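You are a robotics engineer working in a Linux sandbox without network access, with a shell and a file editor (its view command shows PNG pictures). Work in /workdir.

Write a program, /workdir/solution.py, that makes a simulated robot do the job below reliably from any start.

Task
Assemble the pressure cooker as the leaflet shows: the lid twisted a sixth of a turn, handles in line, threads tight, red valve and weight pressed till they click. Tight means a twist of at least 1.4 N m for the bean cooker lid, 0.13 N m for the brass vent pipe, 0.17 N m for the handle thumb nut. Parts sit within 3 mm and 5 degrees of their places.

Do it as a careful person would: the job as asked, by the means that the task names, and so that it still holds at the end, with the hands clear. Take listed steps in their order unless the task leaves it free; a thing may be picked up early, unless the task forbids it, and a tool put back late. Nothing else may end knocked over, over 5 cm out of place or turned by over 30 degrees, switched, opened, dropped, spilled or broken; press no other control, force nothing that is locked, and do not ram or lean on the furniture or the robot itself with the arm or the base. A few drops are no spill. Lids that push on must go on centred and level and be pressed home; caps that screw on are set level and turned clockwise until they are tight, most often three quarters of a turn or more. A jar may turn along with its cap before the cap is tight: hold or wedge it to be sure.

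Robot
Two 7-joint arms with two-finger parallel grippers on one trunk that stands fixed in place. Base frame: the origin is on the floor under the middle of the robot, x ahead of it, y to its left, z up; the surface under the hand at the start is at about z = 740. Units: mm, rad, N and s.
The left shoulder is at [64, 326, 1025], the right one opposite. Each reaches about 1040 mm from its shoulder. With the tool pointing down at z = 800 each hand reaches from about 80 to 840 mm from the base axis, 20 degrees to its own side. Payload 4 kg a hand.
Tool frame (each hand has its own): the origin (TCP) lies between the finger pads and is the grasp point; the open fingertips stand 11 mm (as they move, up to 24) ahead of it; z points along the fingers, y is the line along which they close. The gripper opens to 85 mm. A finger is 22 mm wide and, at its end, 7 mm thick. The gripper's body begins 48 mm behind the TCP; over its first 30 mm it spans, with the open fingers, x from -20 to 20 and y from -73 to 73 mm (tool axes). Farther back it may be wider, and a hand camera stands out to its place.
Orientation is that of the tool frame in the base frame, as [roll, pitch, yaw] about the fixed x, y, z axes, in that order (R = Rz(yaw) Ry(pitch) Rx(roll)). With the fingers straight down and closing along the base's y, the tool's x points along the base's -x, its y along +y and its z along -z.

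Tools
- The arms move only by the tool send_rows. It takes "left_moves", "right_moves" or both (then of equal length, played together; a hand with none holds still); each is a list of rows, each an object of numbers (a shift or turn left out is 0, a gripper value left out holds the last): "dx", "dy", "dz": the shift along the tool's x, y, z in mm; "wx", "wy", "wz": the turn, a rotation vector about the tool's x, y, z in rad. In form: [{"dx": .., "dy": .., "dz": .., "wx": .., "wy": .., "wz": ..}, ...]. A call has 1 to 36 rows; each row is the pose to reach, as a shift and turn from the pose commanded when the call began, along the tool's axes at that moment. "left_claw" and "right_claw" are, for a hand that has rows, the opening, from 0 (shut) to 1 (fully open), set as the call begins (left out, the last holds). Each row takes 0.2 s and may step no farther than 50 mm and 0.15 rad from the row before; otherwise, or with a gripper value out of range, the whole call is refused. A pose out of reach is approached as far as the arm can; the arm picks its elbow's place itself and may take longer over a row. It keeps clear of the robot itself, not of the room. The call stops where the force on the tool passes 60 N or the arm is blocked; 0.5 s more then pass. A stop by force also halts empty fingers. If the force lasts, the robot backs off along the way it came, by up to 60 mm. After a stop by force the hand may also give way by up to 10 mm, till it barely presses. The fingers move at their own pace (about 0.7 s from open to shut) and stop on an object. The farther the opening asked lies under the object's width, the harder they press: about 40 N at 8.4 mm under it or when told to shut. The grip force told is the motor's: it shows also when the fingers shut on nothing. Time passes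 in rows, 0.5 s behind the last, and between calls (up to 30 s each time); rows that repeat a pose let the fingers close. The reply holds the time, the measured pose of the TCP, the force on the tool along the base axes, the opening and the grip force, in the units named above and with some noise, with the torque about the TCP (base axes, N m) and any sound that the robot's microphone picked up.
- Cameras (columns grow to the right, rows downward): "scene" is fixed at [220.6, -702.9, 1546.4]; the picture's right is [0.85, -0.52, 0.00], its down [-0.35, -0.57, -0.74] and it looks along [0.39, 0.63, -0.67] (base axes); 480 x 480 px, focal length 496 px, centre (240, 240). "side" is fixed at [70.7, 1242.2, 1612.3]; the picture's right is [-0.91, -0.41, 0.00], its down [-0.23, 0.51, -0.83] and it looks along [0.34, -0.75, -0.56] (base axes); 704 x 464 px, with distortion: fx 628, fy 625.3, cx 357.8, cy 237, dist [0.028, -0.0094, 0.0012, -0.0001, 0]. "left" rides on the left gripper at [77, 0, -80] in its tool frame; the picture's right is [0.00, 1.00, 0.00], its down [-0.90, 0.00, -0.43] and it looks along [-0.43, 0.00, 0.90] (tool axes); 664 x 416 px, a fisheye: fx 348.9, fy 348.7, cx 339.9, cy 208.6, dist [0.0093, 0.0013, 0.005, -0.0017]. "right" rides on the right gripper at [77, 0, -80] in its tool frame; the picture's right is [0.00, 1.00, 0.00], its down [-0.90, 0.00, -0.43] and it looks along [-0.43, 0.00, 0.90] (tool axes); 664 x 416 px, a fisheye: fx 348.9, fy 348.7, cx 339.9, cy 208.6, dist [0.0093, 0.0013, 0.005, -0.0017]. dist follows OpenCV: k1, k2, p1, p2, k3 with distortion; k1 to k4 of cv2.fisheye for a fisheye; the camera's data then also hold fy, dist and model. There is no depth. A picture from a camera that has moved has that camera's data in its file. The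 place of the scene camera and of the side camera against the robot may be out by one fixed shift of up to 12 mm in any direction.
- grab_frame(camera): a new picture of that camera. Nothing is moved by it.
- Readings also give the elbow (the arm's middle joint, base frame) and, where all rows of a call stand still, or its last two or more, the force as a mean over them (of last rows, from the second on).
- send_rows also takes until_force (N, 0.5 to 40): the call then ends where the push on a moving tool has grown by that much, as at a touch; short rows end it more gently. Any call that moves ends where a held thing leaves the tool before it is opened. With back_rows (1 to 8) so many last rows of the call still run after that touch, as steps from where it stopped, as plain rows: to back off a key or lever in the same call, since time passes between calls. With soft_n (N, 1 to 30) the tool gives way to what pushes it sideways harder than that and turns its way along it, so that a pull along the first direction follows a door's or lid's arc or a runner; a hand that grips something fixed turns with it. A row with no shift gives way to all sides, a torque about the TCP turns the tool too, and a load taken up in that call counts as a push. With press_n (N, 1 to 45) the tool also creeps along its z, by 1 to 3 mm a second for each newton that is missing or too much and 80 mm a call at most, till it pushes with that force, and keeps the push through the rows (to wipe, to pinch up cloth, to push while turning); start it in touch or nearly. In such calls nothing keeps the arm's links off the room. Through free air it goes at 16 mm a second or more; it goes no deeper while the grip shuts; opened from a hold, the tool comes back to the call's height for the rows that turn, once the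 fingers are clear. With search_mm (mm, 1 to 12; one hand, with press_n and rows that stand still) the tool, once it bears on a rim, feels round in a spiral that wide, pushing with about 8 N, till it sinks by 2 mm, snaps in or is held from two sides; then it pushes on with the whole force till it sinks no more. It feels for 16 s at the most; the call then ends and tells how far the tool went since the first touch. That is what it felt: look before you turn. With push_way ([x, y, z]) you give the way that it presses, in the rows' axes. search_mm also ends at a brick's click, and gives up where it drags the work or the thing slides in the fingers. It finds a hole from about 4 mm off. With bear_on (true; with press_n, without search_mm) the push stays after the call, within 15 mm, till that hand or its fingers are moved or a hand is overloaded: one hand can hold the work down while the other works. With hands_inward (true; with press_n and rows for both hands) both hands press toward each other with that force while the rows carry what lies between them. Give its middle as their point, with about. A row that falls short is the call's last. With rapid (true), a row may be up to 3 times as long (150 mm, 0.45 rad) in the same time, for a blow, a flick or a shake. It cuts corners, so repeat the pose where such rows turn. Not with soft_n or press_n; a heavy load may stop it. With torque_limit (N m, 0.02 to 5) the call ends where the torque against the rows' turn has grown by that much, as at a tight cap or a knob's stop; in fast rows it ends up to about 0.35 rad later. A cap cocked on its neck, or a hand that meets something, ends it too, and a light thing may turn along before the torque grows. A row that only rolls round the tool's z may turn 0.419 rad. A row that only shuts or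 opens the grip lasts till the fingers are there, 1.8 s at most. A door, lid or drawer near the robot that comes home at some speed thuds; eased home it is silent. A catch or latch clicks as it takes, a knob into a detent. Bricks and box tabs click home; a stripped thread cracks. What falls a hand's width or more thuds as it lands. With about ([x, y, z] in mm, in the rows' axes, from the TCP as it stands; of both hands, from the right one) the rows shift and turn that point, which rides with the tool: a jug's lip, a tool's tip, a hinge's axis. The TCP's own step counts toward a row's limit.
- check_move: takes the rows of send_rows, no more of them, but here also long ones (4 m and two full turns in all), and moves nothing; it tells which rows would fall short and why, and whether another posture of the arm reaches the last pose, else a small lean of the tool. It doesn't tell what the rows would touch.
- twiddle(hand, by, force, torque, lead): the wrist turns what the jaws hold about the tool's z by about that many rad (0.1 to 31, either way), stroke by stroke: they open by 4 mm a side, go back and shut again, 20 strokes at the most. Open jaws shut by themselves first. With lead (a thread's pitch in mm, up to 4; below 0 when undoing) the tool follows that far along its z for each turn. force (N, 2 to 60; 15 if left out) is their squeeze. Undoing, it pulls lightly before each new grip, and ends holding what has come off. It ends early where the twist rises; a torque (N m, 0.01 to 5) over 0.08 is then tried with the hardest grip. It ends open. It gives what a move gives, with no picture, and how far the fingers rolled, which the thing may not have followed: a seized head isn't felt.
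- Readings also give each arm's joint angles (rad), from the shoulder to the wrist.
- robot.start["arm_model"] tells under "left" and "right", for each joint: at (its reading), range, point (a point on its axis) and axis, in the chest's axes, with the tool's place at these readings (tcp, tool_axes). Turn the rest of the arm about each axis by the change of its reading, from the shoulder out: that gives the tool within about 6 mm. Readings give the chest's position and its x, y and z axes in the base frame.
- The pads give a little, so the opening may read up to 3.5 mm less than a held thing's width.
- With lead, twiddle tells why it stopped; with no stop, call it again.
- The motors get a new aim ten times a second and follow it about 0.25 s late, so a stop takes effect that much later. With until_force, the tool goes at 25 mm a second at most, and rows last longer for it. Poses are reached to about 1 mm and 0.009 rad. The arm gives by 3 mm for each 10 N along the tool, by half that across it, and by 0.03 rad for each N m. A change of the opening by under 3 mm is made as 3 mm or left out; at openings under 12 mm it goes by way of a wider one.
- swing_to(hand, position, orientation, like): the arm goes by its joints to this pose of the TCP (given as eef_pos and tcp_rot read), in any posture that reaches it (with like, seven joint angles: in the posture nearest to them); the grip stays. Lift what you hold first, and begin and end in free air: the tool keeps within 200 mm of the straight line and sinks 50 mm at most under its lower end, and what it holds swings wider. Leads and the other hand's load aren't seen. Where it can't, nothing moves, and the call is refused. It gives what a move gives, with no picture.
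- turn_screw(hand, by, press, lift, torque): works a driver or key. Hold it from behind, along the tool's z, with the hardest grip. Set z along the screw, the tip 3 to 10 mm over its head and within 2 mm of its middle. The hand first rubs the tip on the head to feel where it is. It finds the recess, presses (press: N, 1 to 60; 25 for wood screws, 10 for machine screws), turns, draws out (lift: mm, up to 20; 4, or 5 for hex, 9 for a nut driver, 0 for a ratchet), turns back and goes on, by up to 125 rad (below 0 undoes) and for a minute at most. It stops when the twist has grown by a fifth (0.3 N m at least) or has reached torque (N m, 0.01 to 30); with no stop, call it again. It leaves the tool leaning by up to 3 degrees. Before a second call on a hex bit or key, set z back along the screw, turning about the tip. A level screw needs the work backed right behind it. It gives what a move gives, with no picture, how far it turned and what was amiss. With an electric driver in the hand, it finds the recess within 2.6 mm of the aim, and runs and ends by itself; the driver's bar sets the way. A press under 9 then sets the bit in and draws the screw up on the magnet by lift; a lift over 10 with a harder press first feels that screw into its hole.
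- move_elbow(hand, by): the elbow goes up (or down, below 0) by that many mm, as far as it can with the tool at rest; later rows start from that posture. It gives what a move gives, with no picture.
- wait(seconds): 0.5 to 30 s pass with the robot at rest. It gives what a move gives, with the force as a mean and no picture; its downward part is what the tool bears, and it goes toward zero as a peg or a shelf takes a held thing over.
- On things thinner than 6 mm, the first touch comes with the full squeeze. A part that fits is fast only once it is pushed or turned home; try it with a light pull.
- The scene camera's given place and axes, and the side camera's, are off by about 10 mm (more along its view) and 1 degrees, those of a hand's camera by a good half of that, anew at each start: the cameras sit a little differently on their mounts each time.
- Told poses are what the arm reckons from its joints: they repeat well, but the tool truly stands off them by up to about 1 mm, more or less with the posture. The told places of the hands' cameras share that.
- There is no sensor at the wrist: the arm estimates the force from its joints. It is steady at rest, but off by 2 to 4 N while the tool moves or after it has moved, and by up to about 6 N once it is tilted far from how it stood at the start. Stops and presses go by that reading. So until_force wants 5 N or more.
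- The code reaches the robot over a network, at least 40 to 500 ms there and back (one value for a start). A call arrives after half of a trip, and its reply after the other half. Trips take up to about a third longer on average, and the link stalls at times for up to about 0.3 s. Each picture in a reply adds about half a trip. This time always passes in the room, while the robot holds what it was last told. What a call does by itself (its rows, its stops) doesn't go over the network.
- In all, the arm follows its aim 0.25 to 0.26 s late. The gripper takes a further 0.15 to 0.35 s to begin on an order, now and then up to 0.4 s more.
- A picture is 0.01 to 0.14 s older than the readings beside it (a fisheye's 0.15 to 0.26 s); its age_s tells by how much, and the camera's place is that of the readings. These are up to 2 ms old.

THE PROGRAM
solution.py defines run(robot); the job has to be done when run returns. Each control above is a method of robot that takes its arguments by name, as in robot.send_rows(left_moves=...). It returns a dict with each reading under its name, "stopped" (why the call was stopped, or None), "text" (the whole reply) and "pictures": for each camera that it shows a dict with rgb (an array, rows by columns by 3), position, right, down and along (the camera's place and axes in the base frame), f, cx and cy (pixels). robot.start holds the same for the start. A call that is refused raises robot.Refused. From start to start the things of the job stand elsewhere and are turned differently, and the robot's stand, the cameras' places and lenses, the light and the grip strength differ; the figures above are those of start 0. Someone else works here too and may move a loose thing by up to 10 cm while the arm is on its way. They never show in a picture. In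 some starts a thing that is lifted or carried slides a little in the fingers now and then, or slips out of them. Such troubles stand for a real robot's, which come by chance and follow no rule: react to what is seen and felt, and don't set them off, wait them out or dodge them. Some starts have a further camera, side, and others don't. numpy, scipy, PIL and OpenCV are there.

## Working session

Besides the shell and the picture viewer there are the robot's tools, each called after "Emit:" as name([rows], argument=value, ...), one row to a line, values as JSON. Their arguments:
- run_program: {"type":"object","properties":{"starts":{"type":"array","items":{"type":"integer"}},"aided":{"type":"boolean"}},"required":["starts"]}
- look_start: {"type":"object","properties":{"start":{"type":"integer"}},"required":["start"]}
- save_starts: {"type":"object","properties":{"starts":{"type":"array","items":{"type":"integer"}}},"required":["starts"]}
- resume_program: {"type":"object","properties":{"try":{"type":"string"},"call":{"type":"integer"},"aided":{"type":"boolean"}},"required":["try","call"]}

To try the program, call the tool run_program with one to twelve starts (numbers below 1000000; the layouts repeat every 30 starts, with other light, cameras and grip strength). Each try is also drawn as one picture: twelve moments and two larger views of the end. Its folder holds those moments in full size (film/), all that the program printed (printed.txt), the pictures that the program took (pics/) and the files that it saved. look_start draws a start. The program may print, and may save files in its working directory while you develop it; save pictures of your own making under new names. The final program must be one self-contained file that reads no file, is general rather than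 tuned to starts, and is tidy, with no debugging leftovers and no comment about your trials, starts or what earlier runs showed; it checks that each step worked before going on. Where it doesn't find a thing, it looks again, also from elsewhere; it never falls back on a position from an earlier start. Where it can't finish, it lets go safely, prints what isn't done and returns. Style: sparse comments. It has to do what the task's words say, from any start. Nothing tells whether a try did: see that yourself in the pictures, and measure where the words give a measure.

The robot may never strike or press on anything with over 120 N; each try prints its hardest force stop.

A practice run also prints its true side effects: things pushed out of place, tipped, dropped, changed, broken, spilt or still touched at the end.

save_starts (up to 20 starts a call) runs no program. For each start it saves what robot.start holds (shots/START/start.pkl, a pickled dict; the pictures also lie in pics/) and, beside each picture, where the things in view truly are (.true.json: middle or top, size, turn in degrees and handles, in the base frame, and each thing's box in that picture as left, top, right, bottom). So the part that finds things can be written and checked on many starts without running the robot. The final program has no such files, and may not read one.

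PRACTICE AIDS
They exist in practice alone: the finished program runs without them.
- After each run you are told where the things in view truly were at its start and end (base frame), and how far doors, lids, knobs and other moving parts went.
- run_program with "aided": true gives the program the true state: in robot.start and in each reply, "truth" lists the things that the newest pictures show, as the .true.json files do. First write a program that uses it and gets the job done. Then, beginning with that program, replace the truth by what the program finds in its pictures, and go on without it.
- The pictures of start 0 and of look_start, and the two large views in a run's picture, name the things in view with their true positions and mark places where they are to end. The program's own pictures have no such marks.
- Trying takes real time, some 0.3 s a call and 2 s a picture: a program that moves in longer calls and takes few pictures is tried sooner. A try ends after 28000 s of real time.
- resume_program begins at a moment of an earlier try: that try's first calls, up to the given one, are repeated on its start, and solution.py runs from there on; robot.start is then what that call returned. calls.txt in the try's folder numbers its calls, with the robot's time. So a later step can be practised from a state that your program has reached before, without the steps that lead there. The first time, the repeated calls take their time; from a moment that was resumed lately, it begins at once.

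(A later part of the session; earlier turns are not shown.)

Emit:
run_program(starts=[186,188,189,190,191,192,193,194,195,196,197,200], aided=true)

```text
start 186: the program ran to its end; ended at 2240 s after 835 calls; force stops 0; side effects: none; picture: runs/058_start186/film.png
truly, at the start (base frame, mm): bean cooker pot middle [650.0, -82.0, 801.0], turned -90.0 degrees; cooker sealing ring middle [696.0, -433.0, 745.0], turned -77.0 degrees; cooker lid handle middle [481.0, 98.0, 749.0], turned -82.0 degrees; valve washer middle [499.0, -249.0, 759.0], turned -91.0 degrees; bean cooker lid middle [693.0, 297.0, 773.0], turned 156.0 degrees; handle thumb nut middle [593.0, -453.0, 752.0], turned 134.0 degrees; red safety valve middle [794.0, -151.0, 750.0], turned 52.0 degrees; brass vent pipe middle [716.0, -321.0, 749.0], turned 1.0 degrees; valve weight middle [591.0, -317.0, 756.0], turned -136.0 degrees; valve board middle [498.0, -304.0, 753.0], turned -91.0 degrees
truly, at the end (base frame, mm): bean cooker pot middle [584.0, -41.0, 801.0], turned -87.0 degrees; cooker sealing ring middle [579.0, 30.0, 862.0], turned -23.0 degrees; cooker lid handle middle [588.0, -121.0, 900.0], turned -87.0 degrees; valve washer middle [580.0, 31.0, 899.0], turned 9.0 degrees; bean cooker lid middle [581.0, 2.0, 888.0], turned -87.0 degrees; handle thumb nut middle [584.0, -44.0, 915.0], turned 153.0 degrees; red safety valve middle [576.0, 86.0, 897.0], turned 81.0 degrees; brass vent pipe middle [579.0, 31.0, 918.0], turned 26.0 degrees; valve weight middle [579.0, 31.0, 930.0], turned 19.0 degrees; valve board middle [496.0, -304.0, 753.0], turned -92.0 degrees
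#629 the right arm row 12 (right hand): the held thing left the tool.
#748 the right arm row 7 (right hand): the held thing left the tool.
#835 The cooker is assembled.
cpu 182 lid 1/-0/0 han 1/0 nut 1/1 val 1/0 was 1/1 pip 0/1 wei 0/0

start 188: the program ran to its end; ended at 1966 s after 809 calls; force stops 0; side effects: none; picture: runs/058_start188/film.png
truly, at the start (base frame, mm): bean cooker pot middle [738.0, -131.0, 801.0], turned -85.0 degrees; cooker sealing ring middle [744.0, -478.0, 745.0], turned -91.0 degrees; cooker lid handle middle [554.0, 3.0, 749.0], turned -110.0 degrees; valve washer middle [542.0, -323.0, 759.0], turned -88.0 degrees; bean cooker lid middle [727.0, 251.0, 773.0], turned 4.0 degrees; handle thumb nut middle [745.0, -382.0, 756.0], turned -79.0 degrees; red safety valve middle [519.0, -182.0, 750.0], turned 155.0 degrees; brass vent pipe middle [673.0, -491.0, 751.0], turned 43.0 degrees; valve weight middle [536.0, -514.0, 766.0], turned -47.0 degrees; valve board middle [544.0, -378.0, 753.0], turned -88.0 degrees
truly, at the end (base frame, mm): bean cooker pot middle [596.0, -50.0, 801.0], turned -83.0 degrees; cooker sealing ring middle [587.0, 21.0, 862.0], turned -42.0 degrees; cooker lid handle middle [607.0, -129.0, 900.0], turned -82.0 degrees; valve washer middle [588.0, 21.0, 899.0], turned -33.0 degrees; bean cooker lid middle [591.0, -8.0, 888.0], turned -83.0 degrees; handle thumb nut middle [597.0, -53.0, 915.0], turned -62.0 degrees; red safety valve middle [580.0, 76.0, 897.0], turned -40.0 degrees; brass vent pipe middle [587.0, 21.0, 918.0], turned 91.0 degrees; valve weight middle [587.0, 21.0, 930.0], turned -21.0 degrees; valve board middle [544.0, -378.0, 753.0], turned -88.0 degrees
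#384 the right arm row 8 (right hand): the held thing left the tool.
#410 the right arm row 6 (right hand): the held thing left the tool.
#630 the right arm row 7 (right hand): the held thing left the tool.
#756 the right arm row 5 (right hand): the held thing left the tool.
#809 The cooker is assembled.
cpu 160 lid 0/-0/0 han 0/0 nut 1/1 val 1/0 was 1/1 pip 1/1 wei 1/0

start 189: the program ran to its end; ended at 1846 s after 725 calls; force stops 0; side effects: none; picture: runs/058_start189/film.png
truly, at the start (base frame, mm): bean cooker pot middle [759.0, 65.0, 801.0], turned -83.0 degrees; cooker sealing ring middle [775.0, -251.0, 745.0], turned -84.0 degrees; cooker lid handle middle [587.0, 231.0, 749.0], turned -99.0 degrees; valve washer middle [561.0, -110.0, 759.0], turned -89.0 degrees; bean cooker lid middle [705.0, 511.0, 773.0], turned 79.0 degrees; handle thumb nut middle [782.0, -355.0, 752.0], turned 66.0 degrees; red safety valve middle [693.0, -293.0, 760.0], turned 166.0 degrees; brass vent pipe middle [511.0, 18.0, 749.0], turned -27.0 degrees; valve weight middle [549.0, -268.0, 766.0], turned 23.0 degrees; valve board middle [562.0, -165.0, 753.0], turned -89.0 degrees
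truly, at the end (base frame, mm): bean cooker pot middle [590.0, 19.0, 801.0], turned -67.0 degrees; cooker sealing ring middle [563.0, 85.0, 862.0], turned -45.0 degrees; cooker lid handle middle [621.0, -55.0, 900.0], turned -67.0 degrees; valve washer middle [562.0, 85.0, 899.0], turned -112.0 degrees; bean cooker lid middle [574.0, 58.0, 888.0], turned -67.0 degrees; handle thumb nut middle [592.0, 16.0, 915.0], turned 115.0 degrees; red safety valve middle [541.0, 136.0, 897.0], turned -128.0 degrees; brass vent pipe middle [563.0, 85.0, 918.0], turned -59.0 degrees; valve weight middle [563.0, 85.0, 930.0], turned 58.0 degrees
#387 the right arm row 6 (right hand): the held thing left the tool.
#539 the right arm row 18 (right hand): the held thing left the tool.
#571 the right arm row 13 (right hand): the held thing left the tool.
#725 The cooker is assembled.
cpu 131 lid 1/-0/0 han 1/0 nut 0/1 val 1/0 was 1/1 pip 0/1 wei 0/0

start 190: the program ran to its end; ended at 1873 s after 655 calls; force stops 0; side effects: none; picture: runs/058_start190/film.png
truly, at the start (base frame, mm): bean cooker pot middle [703.0, 113.0, 801.0], turned -100.0 degrees; cooker sealing ring middle [707.0, -344.0, 745.0], turned -146.0 degrees; cooker lid handle middle [520.0, 257.0, 749.0], turned 77.0 degrees; valve washer middle [515.0, -95.0, 759.0], turned -90.0 degrees; bean cooker lid middle [678.0, 560.0, 773.0], turned 14.0 degrees; handle thumb nut middle [464.0, -169.0, 746.0], turned 159.0 degrees; red safety valve middle [463.0, -338.0, 750.0], turned 92.0 degrees; brass vent pipe middle [549.0, -291.0, 759.0], turned -64.0 degrees; valve weight middle [693.0, -364.0, 755.0], turned -161.0 degrees; valve board middle [515.0, -150.0, 753.0], turned -90.0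 degrees
truly, at the end (base frame, mm): bean cooker pot middle [573.0, 41.0, 801.0], turned -65.0 degrees; cooker sealing ring middle [542.0, 106.0, 862.0], turned -102.0 degrees; cooker lid handle middle [606.0, -31.0, 900.0], turned -65.0 degrees; valve washer middle [542.0, 106.0, 899.0], turned 150.0 degrees; bean cooker lid middle [554.0, 79.0, 888.0], turned -65.0 degrees; handle thumb nut middle [574.0, 38.0, 915.0], turned -156.0 degrees; red safety valve middle [519.0, 156.0, 897.0], turned 142.0 degrees; brass vent pipe middle [542.0, 106.0, 918.0], turned -69.0 degrees; valve weight middle [542.0, 106.0, 930.0], turned -145.0 degrees
#67 the left arm row 5 (left hand): the held thing left the tool.
#137 the right arm row 5 (right hand): the held thing left the tool.
#655 The cooker is assembled.
cpu 133 lid 1/-0/0 han 1/0 nut 1/1 val 1/0 was 1/1 pip 1/1 wei 1/0

start 191: the program ran to its end; ended at 1461 s after 579 calls; force stops 0; side effects: none; picture: runs/058_start191/film.png
truly, at the start (base frame, mm): bean cooker pot middle [701.0, -138.0, 801.0], turned -85.0 degrees; cooker sealing ring middle [750.0, -581.0, 745.0], turned 79.0 degrees; cooker lid handle middle [513.0, -27.0, 749.0], turned 105.0 degrees; valve washer middle [529.0, -238.0, 759.0], turned -91.0 degrees; bean cooker lid middle [723.0, 208.0, 773.0], turned 87.0 degrees; handle thumb nut middle [547.0, -477.0, 746.0], turned -165.0 degrees; red safety valve middle [741.0, -382.0, 750.0], turned 148.0 degrees; brass vent pipe middle [580.0, -548.0, 749.0], turned -88.0 degrees; valve weight middle [793.0, -377.0, 756.0], turned -48.0 degrees; valve board middle [529.0, -293.0, 753.0], turned -91.0 degrees
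truly, at the end (base frame, mm): bean cooker pot middle [599.0, -50.0, 801.0], turned -67.0 degrees; cooker sealing ring middle [571.0, 15.0, 862.0], turned 133.0 degrees; cooker lid handle middle [631.0, -124.0, 900.0], turned -66.0 degrees; valve washer middle [571.0, 16.0, 899.0], turned -64.0 degrees; bean cooker lid middle [583.0, -11.0, 888.0], turned -67.0 degrees; handle thumb nut middle [601.0, -53.0, 915.0], turned -149.0 degrees; red safety valve middle [549.0, 66.0, 897.0], turned -169.0 degrees; brass vent pipe middle [571.0, 16.0, 918.0], turned 124.0 degrees; valve weight middle [571.0, 16.0, 930.0], turned -5.0 degrees; valve board middle [529.0, -293.0, 753.0], turned -91.0 degrees
#579 The cooker is assembled.
cpu 106 lid 1/-0/0 han 1/0 nut 0/1 val 1/0 was 1/1 pip 1/1 wei 1/0

start 192: the program ran to its end; ended at 1716 s after 703 calls; force stops 0; side effects: none; picture: runs/058_start192/film.png
truly, at the start (base frame, mm): bean cooker pot middle [650.0, -132.0, 801.0], turned -90.0 degrees; cooker sealing ring middle [764.0, -524.0, 745.0], turned 0.0 degrees; cooker lid handle middle [500.0, 134.0, 749.0], turned 95.0 degrees; valve washer middle [515.0, -295.0, 759.0], turned -90.0 degrees; bean cooker lid middle [688.0, 234.0, 773.0], turned 109.0 degrees; handle thumb nut middle [625.0, -605.0, 746.0], turned 14.0 degrees; red safety valve middle [451.0, -351.0, 750.0], turned -156.0 degrees; brass vent pipe middle [449.0, -426.0, 749.0], turned -105.0 degrees; valve weight middle [707.0, -358.0, 756.0], turned 151.0 degrees; valve board middle [515.0, -350.0, 753.0], turned -90.0 degrees
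truly, at the end (base frame, mm): bean cooker pot middle [572.0, -44.0, 801.0], turned -95.0 degrees; cooker sealing ring middle [577.0, 27.0, 862.0], turned -27.0 degrees; cooker lid handle middle [566.0, -125.0, 900.0], turned -94.0 degrees; valve washer middle [578.0, 27.0, 899.0], turned -74.0 degrees; bean cooker lid middle [575.0, -2.0, 888.0], turned -95.0 degrees; handle thumb nut middle [572.0, -48.0, 915.0], turned 95.0 degrees; red safety valve middle [582.0, 82.0, 897.0], turned -133.0 degrees; brass vent pipe middle [578.0, 27.0, 918.0], turned 125.0 degrees; valve weight middle [578.0, 27.0, 930.0], turned -160.0 degrees; valve board middle [515.0, -350.0, 753.0], turned -90.0 degrees
#122 the right arm row 13 (right hand): the held thing left the tool.
#289 the left arm row 6 (left hand): the held thing left the tool.
#350 the right arm row 12 (right hand): the held thing left the tool.
#703 The cooker is assembled.
cpu 118 lid 1/-0/0 han 1/0 nut 1/1 val 0/0 was 0/1 pip 0/1 wei 0/0

start 193: the program ran to its end; ended at 1896 s after 705 calls; force stops 0; side effects: none; picture: runs/058_start193/film.png
truly, at the start (base frame, mm): bean cooker pot middle [695.0, -34.0, 801.0], turned -93.0 degrees; cooker sealing ring middle [696.0, -374.0, 745.0], turned -101.0 degrees; cooker lid handle middle [524.0, 180.0, 749.0], turned -104.0 degrees; valve washer middle [524.0, -151.0, 759.0], turned -91.0 degrees; bean cooker lid middle [729.0, 351.0, 773.0], turned 175.0 degrees; handle thumb nut middle [844.0, -392.0, 746.0], turned 26.0 degrees; red safety valve middle [620.0, -244.0, 750.0], turned -140.0 degrees; brass vent pipe middle [454.0, -406.0, 749.0], turned 94.0 degrees; valve weight middle [743.0, -296.0, 766.0], turned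 -177.0 degrees; valve board middle [523.0, -206.0, 753.0], turned -91.0 degrees
truly, at the end (base frame, mm): bean cooker pot middle [551.0, -18.0, 801.0], turned -91.0 degrees; cooker sealing ring middle [552.0, 54.0, 862.0], turned -56.0 degrees; cooker lid handle middle [549.0, -97.0, 900.0], turned -91.0 degrees; valve washer middle [552.0, 54.0, 899.0], turned -88.0 degrees; bean cooker lid middle [552.0, 25.0, 888.0], turned -91.0 degrees; handle thumb nut middle [551.0, -21.0, 915.0], turned 58.0 degrees; red safety valve middle [553.0, 109.0, 897.0], turned 134.0 degrees; brass vent pipe middle [552.0, 54.0, 918.0], turned -67.0 degrees; valve weight middle [552.0, 54.0, 930.0], turned -124.0 degrees; valve board middle [523.0, -206.0, 753.0], turned -91.0 degrees
#705 The cooker is assembled.
cpu 136 lid 1/-0/0 han 1/0 nut 0/1 val 0/0 was 1/1 pip 1/1 wei 1/0

start 194: the program ran to its end; ended at 1487 s after 486 calls; force stops 0; side effects: none; picture: runs/058_start194/film.png
truly, at the start (base frame, mm): bean cooker pot middle [721.0, 109.0, 801.0], turned -83.0 degrees; cooker sealing ring middle [812.0, -334.0, 745.0], turned -70.0 degrees; cooker lid handle middle [535.0, 220.0, 749.0], turned -99.0 degrees; valve washer middle [550.0, -84.0, 759.0], turned -90.0 degrees; bean cooker lid middle [758.0, 506.0, 773.0], turned -178.0 degrees; handle thumb nut middle [516.0, -20.0, 756.0], turned -65.0 degrees; red safety valve middle [634.0, -149.0, 750.0], turned -122.0 degrees; brass vent pipe middle [511.0, 59.0, 749.0], turned -10.0 degrees; valve weight middle [567.0, -249.0, 766.0], turned -59.0 degrees; valve board middle [550.0, -139.0, 753.0], turned -90.0 degrees
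truly, at the end (base frame, mm): 
#156 the right arm row 7 (right hand): the held thing left the tool.
#176 the right arm row 7 (right hand): the held thing left the tool.
#243 the left arm row 5 (left hand): the held thing left the tool.
#388 the right arm row 9 (right hand): the held thing left the tool.
#401 no grip on the nut was found.
#414 no grip on the nut was found.
#427 no grip on the nut was found.
#440 no grip on the nut was found.
#453 no grip on the nut was found.
#466 no grip on the nut was found.
#479 no grip on the nut was found.
#486 Not done: the nut, the valve, the washer, the pipe, the weight, taking the hands away.
cpu 563 lid 0/-0/0 han 1/0 nut 420/-124 val 308/-146 was 266/-157 pip 361/-168 wei 364/-164

start 195: the program ran to its end; ended at 1638 s after 625 calls; force stops 0; side effects: none; picture: runs/058_start195/film.png
truly, at the start (base frame, mm): bean cooker pot middle [626.0, 9.0, 801.0], turned -93.0 degrees; cooker sealing ring middle [678.0, -291.0, 745.0], turned -88.0 degrees; cooker lid handle middle [441.0, 235.0, 749.0], turned -95.0 degrees; valve washer middle [465.0, -145.0, 759.0], turned -90.0 degrees; bean cooker lid middle [635.0, 408.0, 773.0], turned 114.0 degrees; handle thumb nut middle [545.0, -277.0, 746.0], turned 148.0 degrees; red safety valve middle [402.0, -333.0, 750.0], turned 75.0 degrees; brass vent pipe middle [409.0, -9.0, 749.0], turned 41.0 degrees; valve weight middle [522.0, -389.0, 755.0], turned -30.0 degrees; valve board middle [465.0, -200.0, 753.0], turned -90.0 degrees
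truly, at the end (base frame, mm): bean cooker pot middle [560.0, -14.0, 801.0], turned -93.0 degrees; cooker sealing ring middle [564.0, 57.0, 862.0], turned -57.0 degrees; cooker lid handle middle [556.0, -93.0, 900.0], turned -93.0 degrees; valve washer middle [564.0, 58.0, 899.0], turned 147.0 degrees; bean cooker lid middle [562.0, 29.0, 888.0], turned -93.0 degrees; handle thumb nut middle [560.0, -17.0, 915.0], turned 166.0 degrees; red safety valve middle [566.0, 113.0, 897.0], turned 121.0 degrees; brass vent pipe middle [563.0, 58.0, 918.0], turned 49.0 degrees; valve weight middle [563.0, 58.0, 930.0], turned -8.0 degrees; valve board middle [465.0, -200.0, 753.0], turned -90.0 degrees
#625 The cooker is assembled.
cpu 114 lid 1/-0/0 han 1/0 nut 0/1 val 0/0 was 0/1 pip 1/1 wei 1/0

start 196: the program ran to its end; ended at 2596 s after 1251 calls; force stops 0; side effects: none; picture: runs/058_start196/film.png
truly, at the start (base frame, mm): bean cooker pot middle [650.0, -32.0, 801.0], turned -90.0 degrees; cooker sealing ring middle [775.0, -358.0, 745.0], turned 168.0 degrees; cooker lid handle middle [540.0, 302.0, 749.0], turned 130.0 degrees; valve washer middle [509.0, -211.0, 759.0], turned -88.0 degrees; bean cooker lid middle [789.0, 418.0, 773.0], turned 12.0 degrees; handle thumb nut middle [723.0, -267.0, 752.0], turned -113.0 degrees; red safety valve middle [603.0, 182.0, 750.0], turned 132.0 degrees; brass vent pipe middle [717.0, -363.0, 749.0], turned 108.0 degrees; valve weight middle [602.0, -240.0, 756.0], turned -74.0 degrees; valve board middle [511.0, -266.0, 753.0], turned -88.0 degrees
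truly, at the end (base frame, mm): bean cooker pot middle [556.0, -82.0, 801.0], turned -117.0 degrees; cooker sealing ring middle [587.0, -17.0, 862.0], turned -132.0 degrees; cooker lid handle middle [520.0, -153.0, 900.0], turned -118.0 degrees; valve washer middle [526.0, -509.0, 741.0], turned -94.0 degrees; bean cooker lid middle [575.0, -45.0, 888.0], turned -116.0 degrees; handle thumb nut middle [716.0, -259.0, 752.0], turned -150.0 degrees; red safety valve middle [603.0, 182.0, 750.0], turned 132.0 degrees; brass vent pipe middle [717.0, -363.0, 749.0], turned 108.0 degrees; valve weight middle [602.0, -240.0, 756.0], turned -74.0 degrees; valve board middle [511.0, -266.0, 753.0], turned -88.0 degrees
#347 no grip on the nut was found.
#543 the nut was not found.
#661 the nut was not found.
#782 the nut was not found.
#902 the nut was not found.
#1016 the nut was not found.
#1130 the nut was not found.
#1244 the nut was not found.
#1251 Not done: the nut, the valve, the washer, the pipe, the weight, taking the hands away.
cpu 275 lid 1/-0/1 han 1/0 nut 236/-162 val 152/-146 was 494/-157 pip 368/-168 wei 222/-174

start 197: the program ran to its end; ended at 1585 s after 580 calls; force stops 0; side effects: none; picture: runs/058_start197/film.png
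truly, at the start (base frame, mm): bean cooker pot middle [652.0, 59.0, 801.0], turned -87.0 degrees; cooker sealing ring middle [821.0, -324.0, 745.0], turned 71.0 degrees; cooker lid handle middle [484.0, 283.0, 749.0], turned 177.0 degrees; valve washer middle [441.0, -105.0, 759.0], turned -87.0 degrees; bean cooker lid middle [665.0, 472.0, 773.0], turned 20.0 degrees; handle thumb nut middle [505.0, 104.0, 746.0], turned -111.0 degrees; red safety valve middle [431.0, 137.0, 750.0], turned 49.0 degrees; brass vent pipe middle [434.0, -256.0, 759.0], turned 179.0 degrees; valve weight middle [532.0, -223.0, 756.0], turned -25.0 degrees; valve board middle [444.0, -160.0, 753.0], turned -87.0 degrees
truly, at the end (base frame, mm): bean cooker pot middle [602.0, -5.0, 801.0], turned -87.0 degrees; cooker sealing ring middle [597.0, 66.0, 862.0], turned 101.0 degrees; cooker lid handle middle [608.0, -85.0, 900.0], turned -86.0 degrees; valve washer middle [598.0, 67.0, 899.0], turned -133.0 degrees; bean cooker lid middle [600.0, 37.0, 888.0], turned -86.0 degrees; handle thumb nut middle [603.0, -8.0, 915.0], turned 12.0 degrees; red safety valve middle [594.0, 121.0, 897.0], turned 93.0 degrees; brass vent pipe middle [598.0, 66.0, 918.0], turned -80.0 degrees; valve weight middle [598.0, 66.0, 930.0], turned 20.0 degrees
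#580 The cooker is assembled.
cpu 132 lid 1/-0/1 han 1/0 nut 1/1 val 0/0 was 1/1 pip 0/1 wei 0/0

start 200: the program ran to its end; ended at 1722 s after 632 calls; force stops 0; side effects: none; picture: runs/058_start200/film.png
truly, at the start (base frame, mm): bean cooker pot middle [652.0, -18.0, 801.0], turned -89.0 degrees; cooker sealing ring middle [654.0, -430.0, 745.0], turned -95.0 degrees; cooker lid handle middle [472.0, 19.0, 749.0], turned -74.0 degrees; valve washer middle [453.0, -290.0, 759.0], turned -95.0 degrees; bean cooker lid middle [658.0, 378.0, 773.0], turned 58.0 degrees; handle thumb nut middle [712.0, -355.0, 756.0], turned 32.0 degrees; red safety valve middle [444.0, -122.0, 750.0], turned 83.0 degrees; brass vent pipe middle [450.0, -413.0, 759.0], turned -87.0 degrees; valve weight middle [540.0, -372.0, 756.0], turned -82.0 degrees; valve board middle [448.0, -345.0, 753.0], turned -95.0 degrees; pressure cooker leaflet middle [905.0, -144.0, 873.0], turned -89.0 degrees
truly, at the end (base frame, mm): bean cooker pot middle [586.0, -38.0, 801.0], turned -86.0 degrees; cooker sealing ring middle [580.0, 32.0, 862.0], turned -46.0 degrees; cooker lid handle middle [591.0, -118.0, 900.0], turned -86.0 degrees; valve washer middle [581.0, 33.0, 899.0], turned -79.0 degrees; bean cooker lid middle [583.0, 4.0, 888.0], turned -86.0 degrees; handle thumb nut middle [586.0, -42.0, 915.0], turned 103.0 degrees; red safety valve middle [577.0, 88.0, 897.0], turned 107.0 degrees; brass vent pipe middle [581.0, 33.0, 918.0], turned 30.0 degrees; valve weight middle [581.0, 33.0, 930.0], turned -41.0 degrees; valve board middle [448.0, -345.0, 753.0], turned -95.0 degrees
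#632 The cooker is assembled.
cpu 129 lid 0/-0/0 han 1/0 nut 0/1 val 0/0 was 0/1 pip 0/1 wei 0/0
```

```bash
cd /workdir; W=200 S=1 dev/L 058 194 345 420 | grep -v -e miss -e wrench | head -30; echo; W=230 S=1 dev/L 058 196 0 560 | grep -v -e miss -e wrench | grep -e nut -e Setback -e plan_pot -e 'grip' -e sweep| head -60
```

```text
   grip handle left [542.6 272.6 767.4] yaw -98.7 tilt 160.0 w29.8 o45.8 final True gap 30.0 held [-31.8  -0.   16.6] yaw -0.1 tilt 160.0 [#345 t797.8]
   load [-31.2  -0.   16.5] yaw -0.0 tilt 160.0 err [-0.4  0.3  1.7] 0.2 [#347 t800.1]
   examine lid: [636.6 110.3 856.3] yaw -117.0 tilt 0.0 err [0.4 1.4 1.3] -0.0 [#353 t814.7]
   load [-27.7  -0.1   6.9] yaw 0.5 tilt 140.9 err [-1.4 -1.3 26.8] 0.7 [#356 t825.8]
   load [-28.   -0.3   7. ] yaw 0.6 tilt 141.3 err [-0.1 -0.4  1.1] -0.1 [#358 t828.5]
   feel -> 0.7 [#363 t840.2]
   examine lid: [636.7 110.  856.2] yaw -117.1 tilt 0.0 err [0.5 1.2 1.2] -0.1 [#372 t857.7]
== mount nut [#372 t857.7]
== insert nut [#372 t857.7]
   examine nut: [ 554.9 -375.4  739.7] yaw 22.7 tilt 0.0 err [-0.1 -0.4 -0.4] [#380 t879.7]
   grip nut right [ 554.9 -375.4  766.3] yaw -7.3 tilt 180.0 w24.4 o40.4 final True gap 24.4 held [ 0.1  0.  26.7] yaw -29.8 tilt 179.8 [#386 t892.6]
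Setback: the right arm was stopped: row 9: the held thing left the tool; the commanded pose is now the measured one.
== recover  [#388 t897.7]
== mount nut [#395 t909.7]
== insert nut [#395 t909.7]
   examine nut: [ 563.8 -246.7  765.4] yaw -51.8 tilt 0.0 err [  7.8 128.3 -18.7] [#401 t925.2]
Setback: no grip on the nut was found.
== recover  [#401 t925.2]
== mount nut [#408 t967.8]
== insert nut [#408 t967.8]
== place_pot  [#408 t967.8]
   plan_pot [636.7 110.  740. ] yaw -117.1 tilt 0.0 []
   examine nut: [ 563.7 -247.   765.2] yaw -53.4 tilt 0.0 err [  7.7 128.  -18.9] [#414 t1011.8]
Setback: no grip on the nut was found.
== recover  [#414 t1011.8]

== sweep  [#14 t28.4]
   nut: [ 724.7 -270.4  747.4] yaw 128.3 tilt 36.2 err [-0.1 -0.4  0.2]
   plan_pot [534.1  13.  740. ] yaw -119.9 tilt 0.0 []
   grip pot left [568.7  -7.1 853.9] yaw -60.0 tilt 180.0 w15 o31 final False gap 15.2 held [  0.3 -94.  114.6] yaw 30.3 tilt 179.2 [#68 t161.1]
   plan_pot [534.3  13.  740. ] yaw -120.1 tilt 0.0 []
   grip ring right [ 705.5 -297.6  766. ] yaw 48.5 tilt 180.0 w10 o26 final True gap 10.7 held [-0.2 93.  26.7] yaw 45.1 tilt 180.0 [#95 t225.4]
   grip lid left [760.4 411.9 808.1] yaw 11.7 tilt 180.0 w7.2 o23.2 final True gap 7.8 held [-0.4  0.  67.1] yaw 0.0 tilt 179.8 [#139 t317.6]
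   grip handle left [570.5 266.6 766.6] yaw -49.8 tilt 180.0 w29.8 o45.8 final True gap 30.0 held [29.6  0.  25.9] yaw -180.0 tilt 179.8 [#213 t463.5]
== mount nut [#237 t509.7]
== insert nut [#237 t509.7]
   examine nut: NONE leads ['[ 712.4 -254.2  751. ] yaw 128.9 tilt 92.8', '[ 713.  -262.8  749.4] yaw 2.2 tilt 43.1'] guess [ 724.7 -270.4  747.4] yaw 128.3 tilt 36.2 true c[716.0, -259.0, 752.0] s[25.0, 24.0, 12.0] yaw -150.0 [#2
   examine nut: NONE leads ['[ 712.9 -252.8  753. ] yaw -92.3 tilt 88.8'] guess [ 712.4 -254.2  751. ] yaw 128.9 tilt 92.8 true c[716.0, -259.0, 752.0] s[25.0, 24.0, 12.0] yaw -150.0 [#252 t546.2]
   examine nut: NONE leads ['[ 712.9 -254.8  751.1] yaw 143.0 tilt 90.5', '[ 712.9 -254.8  751.1] yaw 144.6 tilt 90.5'] guess [ 712.9 -252.8  753. ] yaw -92.3 tilt 88.8 true c[716.0, -259.0, 752.0] s[25.0, 24.0, 12.0] yaw -150.0 [
   examine nut: NONE leads ['[ 712.4 -254.6  750.1] yaw 15.1 tilt 89.6'] guess [ 713.  -262.8  749.4] yaw 2.2 tilt 43.1 true c[716.0, -259.0, 752.0] s[25.0, 24.0, 12.0] yaw -150.0 [#264 t569.3]
== sweep  [#264 t569.3]
   examine nut: NONE leads [] guess [ 448.2 -683.6  751.4] yaw -95.8 tilt 70.8 true c[716.0, -259.0, 752.0] s[25.0, 24.0, 12.0] yaw -150.0 [#288 t616.6]
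   examine nut: NONE leads [] guess [830.7  -6.4 760.1] yaw 20.5 tilt 0.0 true c[716.0, -259.0, 752.0] s[25.0, 24.0, 12.0] yaw -150.0 [#295 t632.9]
   examine nut: NONE leads ['[ 713.2 -254.9  751.5] yaw 176.4 tilt 91.0'] guess [ 718.9 -262.2  738.6] yaw 20.4 tilt 0.0 true c[716.0, -259.0, 752.0] s[25.0, 24.0, 12.0] yaw -150.0 [#301 t646.2]
   examine nut: NONE leads ['[ 712.6 -255.1  750.7] yaw 178.3 tilt 90.2'] guess [ 713.2 -254.9  751.5] yaw 176.4 tilt 91.0 true c[716.0, -259.0, 752.0] s[25.0, 24.0, 12.0] yaw -150.0 [#307 t657.4]
   examine nut: NONE leads ['[ 713.  -255.1  751. ] yaw 154.9 tilt 90.8'] guess [ 712.6 -255.1  750.7] yaw 178.3 tilt 90.2 true c[716.0, -259.0, 752.0] s[25.0, 24.0, 12.0] yaw -150.0 [#313 t668.4]
   examine nut: NONE leads [] guess [ 872.4 -205.6  744.6] yaw 19.8 tilt 0.0 true c[716.0, -259.0, 752.0] s[25.0, 24.0, 12.0] yaw -150.0 [#319 t680.4]
== sweep  [#319 t680.4]
   examine nut: [429.5  46.2 860.4] yaw -20.4 tilt 75.2 err [-281.   303.5  109.9] [#347 t739.2]
Setback: no grip on the nut was found.
== mount nut [#354 t758.5]
== insert nut [#354 t758.5]
   plan_pot [594.3 -22.  740. ] yaw -118.5 tilt 0.0 ['washer']
   grip washer right [ 508.6 -211.3  783.1] yaw -15.0 tilt 180.0 w22.4 o38.4 final False gap 21.5 held [-0.1  0.  19. ] yaw 36.4 tilt 179.9 [#368 t795.2]
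   grip lid right [494.6 -46.6 907.4] yaw 61.2 tilt 180.0 w30 o46 final False gap 29.6 held [71.7 -0.  53.2] yaw -179.9 tilt 179.8 [#387 t837.4]
   plan_pot [588.6 -18.6 740. ] yaw -117.0 tilt 0.0 ['nut']
== shift nut [#397 t858.8]
   examine nut: NONE leads ['[550.2 108.5 751.3] yaw 132.6 tilt 71.2'] guess [429.5  46.2 860.4] yaw -20.4 tilt 75.2 true c[716.0, -259.0, 752.0] s[25.0, 24.0, 12.0] yaw -150.0 [#406 t882.4]
   examine nut: NONE leads ['[556.1  83.1 752.2] yaw 88.1 tilt 88.9', '[429.8  30.1 751.4] yaw 132.5 tilt 68.3'] guess [550.2 108.5 751.3] yaw 132.6 tilt 71.2 true c[716.0, -259.0, 752.0] s[25.0, 24.0, 12.0] yaw -150.0 [#412 t894.
   examine nut: NONE leads ['[435.8 103.6 751.2] yaw 171.6 tilt 64.3', '[447.9  41.9 748.2] yaw -179.5 tilt 61.2'] guess [556.1  83.1 752.2] yaw 88.1 tilt 88.9 true c[716.0, -259.0, 752.0] s[25.0, 24.0, 12.0] yaw -150.0 [#418 t905
   examine nut: NONE leads ['[345.6  49.1 752.1] yaw -178.8 tilt 87.1'] guess [435.8 103.6 751.2] yaw 171.6 tilt 64.3 true c[716.0, -259.0, 752.0] s[25.0, 24.0, 12.0] yaw -150.0 [#424 t918.0]
   examine nut: NONE leads ['[398.6 161.1 752.2] yaw -22.1 tilt 89.5'] guess [345.6  49.1 752.1] yaw -178.8 tilt 87.1 true c[716.0, -259.0, 752.0] s[25.0, 24.0, 12.0] yaw -150.0 [#430 t929.4]
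   examine nut: NONE leads ['[387.5 267.4 752.2] yaw -15.3 tilt 86.6'] guess [398.6 161.1 752.2] yaw -22.1 tilt 89.5 true c[716.0, -259.0, 752.0] s[25.0, 24.0, 12.0] yaw -150.0 [#436 t941.0]
== sweep  [#436 t941.0]
   examine nut: NONE leads ['[ 420.3 -595.   744.6] yaw -154.4 tilt 17.8'] guess [ 448.5 -683.2  751.4] yaw -95.8 tilt 70.9 true c[716.0, -259.0, 752.0] s[25.0, 24.0, 12.0] yaw -150.0 [#459 t987.2]
   examine nut: NONE leads ['[ 433.3 -489.5  752.2] yaw -178.4 tilt 98.9', '[ 526.6 -511.   745. ] yaw -103.3 tilt 28.6', '[ 445.7 -682.6  751.3] yaw 169.7 tilt 70.7'] guess [ 420.3 -595.   744.6] yaw -154.4 tilt 17.8 true c[716.0
   examine nut: NONE leads [] guess [ 433.3 -489.5  752.2] yaw -178.4 tilt 98.9 true c[716.0, -259.0, 752.0] s[25.0, 24.0, 12.0] yaw -150.0 [#471 t1010.4]
   examine nut: NONE leads ['[ 450.3 -577.7  748.7] yaw 179.5 tilt 48.7', '[ 494.6 -394.5  752.1] yaw -170.2 tilt 67.1'] guess [ 526.6 -511.   745. ] yaw -103.3 tilt 28.6 true c[716.0, -259.0, 752.0] s[25.0, 24.0, 12.0] yaw -150.0
   examine nut: NONE leads [] guess [ 450.3 -577.7  748.7] yaw 179.5 tilt 48.7 true c[716.0, -259.0, 752.0] s[25.0, 24.0, 12.0] yaw -150.0 [#483 t1033.3]
   examine nut: NONE leads ['[ 599.8 -256.5  748.8] yaw 51.9 tilt 13.1', '[ 385.7 -266.2  752.1] yaw -111.6 tilt 87.6', '[ 422.4 -299.3  752.3] yaw 94.4 tilt 85.5'] guess [ 494.6 -394.5  752.1] yaw -170.2 tilt 67.1 true c[716.0, -
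== sweep  [#489 t1045.4]
   examine nut: NONE leads ['[ 718.  -263.3  753.1] yaw 19.2 tilt 90.5'] guess [ 712.2 -255.8  750.5] yaw -77.5 tilt 89.0 true c[716.0, -259.0, 752.0] s[25.0, 24.0, 12.0] yaw -150.0 [#513 t1096.5]
   examine nut: NONE leads ['[ 712.8 -254.8  750.9] yaw 133.3 tilt 90.5'] guess [ 718.  -263.3  753.1] yaw 19.2 tilt 90.5 true c[716.0, -259.0, 752.0] s[25.0, 24.0, 12.0] yaw -150.0 [#519 t1107.8]
   examine nut: NONE leads ['[ 535.9 -155.3  756.2] yaw -76.7 tilt 73.0', '[736.9  10.7 751.3] yaw 0.1 tilt 67.1', '[ 525.  -172.9  751.3] yaw -74.8 tilt 73.0'] guess [644.8 -96.3 857.9] yaw 0.4 tilt 6.5 true c[716.0, -259.0, 752.
   examine nut: NONE leads ['[ 455.  -230.3  740.1] yaw 20.4 tilt 0.0'] guess [ 535.9 -155.3  756.2] yaw -76.7 tilt 73.0 true c[716.0, -259.0, 752.0] s[25.0, 24.0, 12.0] yaw -150.0 [#531 t1132.0]
   examine nut: NONE leads ['[ 356.6 -111.9  752.2] yaw 54.0 tilt 90.5', '[ 353.8 -156.9  752.2] yaw 132.4 tilt 82.4', '[ 482.4 -140.2  756.7] yaw -3.4 tilt 93.9'] guess [ 455.  -230.3  740.1] yaw 20.4 tilt 0.0 true c[716.0, -259.
   examine nut: NONE leads [] guess [ 356.6 -111.9  752.2] yaw 54.0 tilt 90.5 true c[716.0, -259.0, 752.0] s[25.0, 24.0, 12.0] yaw -150.0 [#543 t1156.3]
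Setback: the nut was not found.
== mount nut [#550 t1169.7]
== insert nut [#550 t1169.7]
== sweep  [#550 t1169.7]
```

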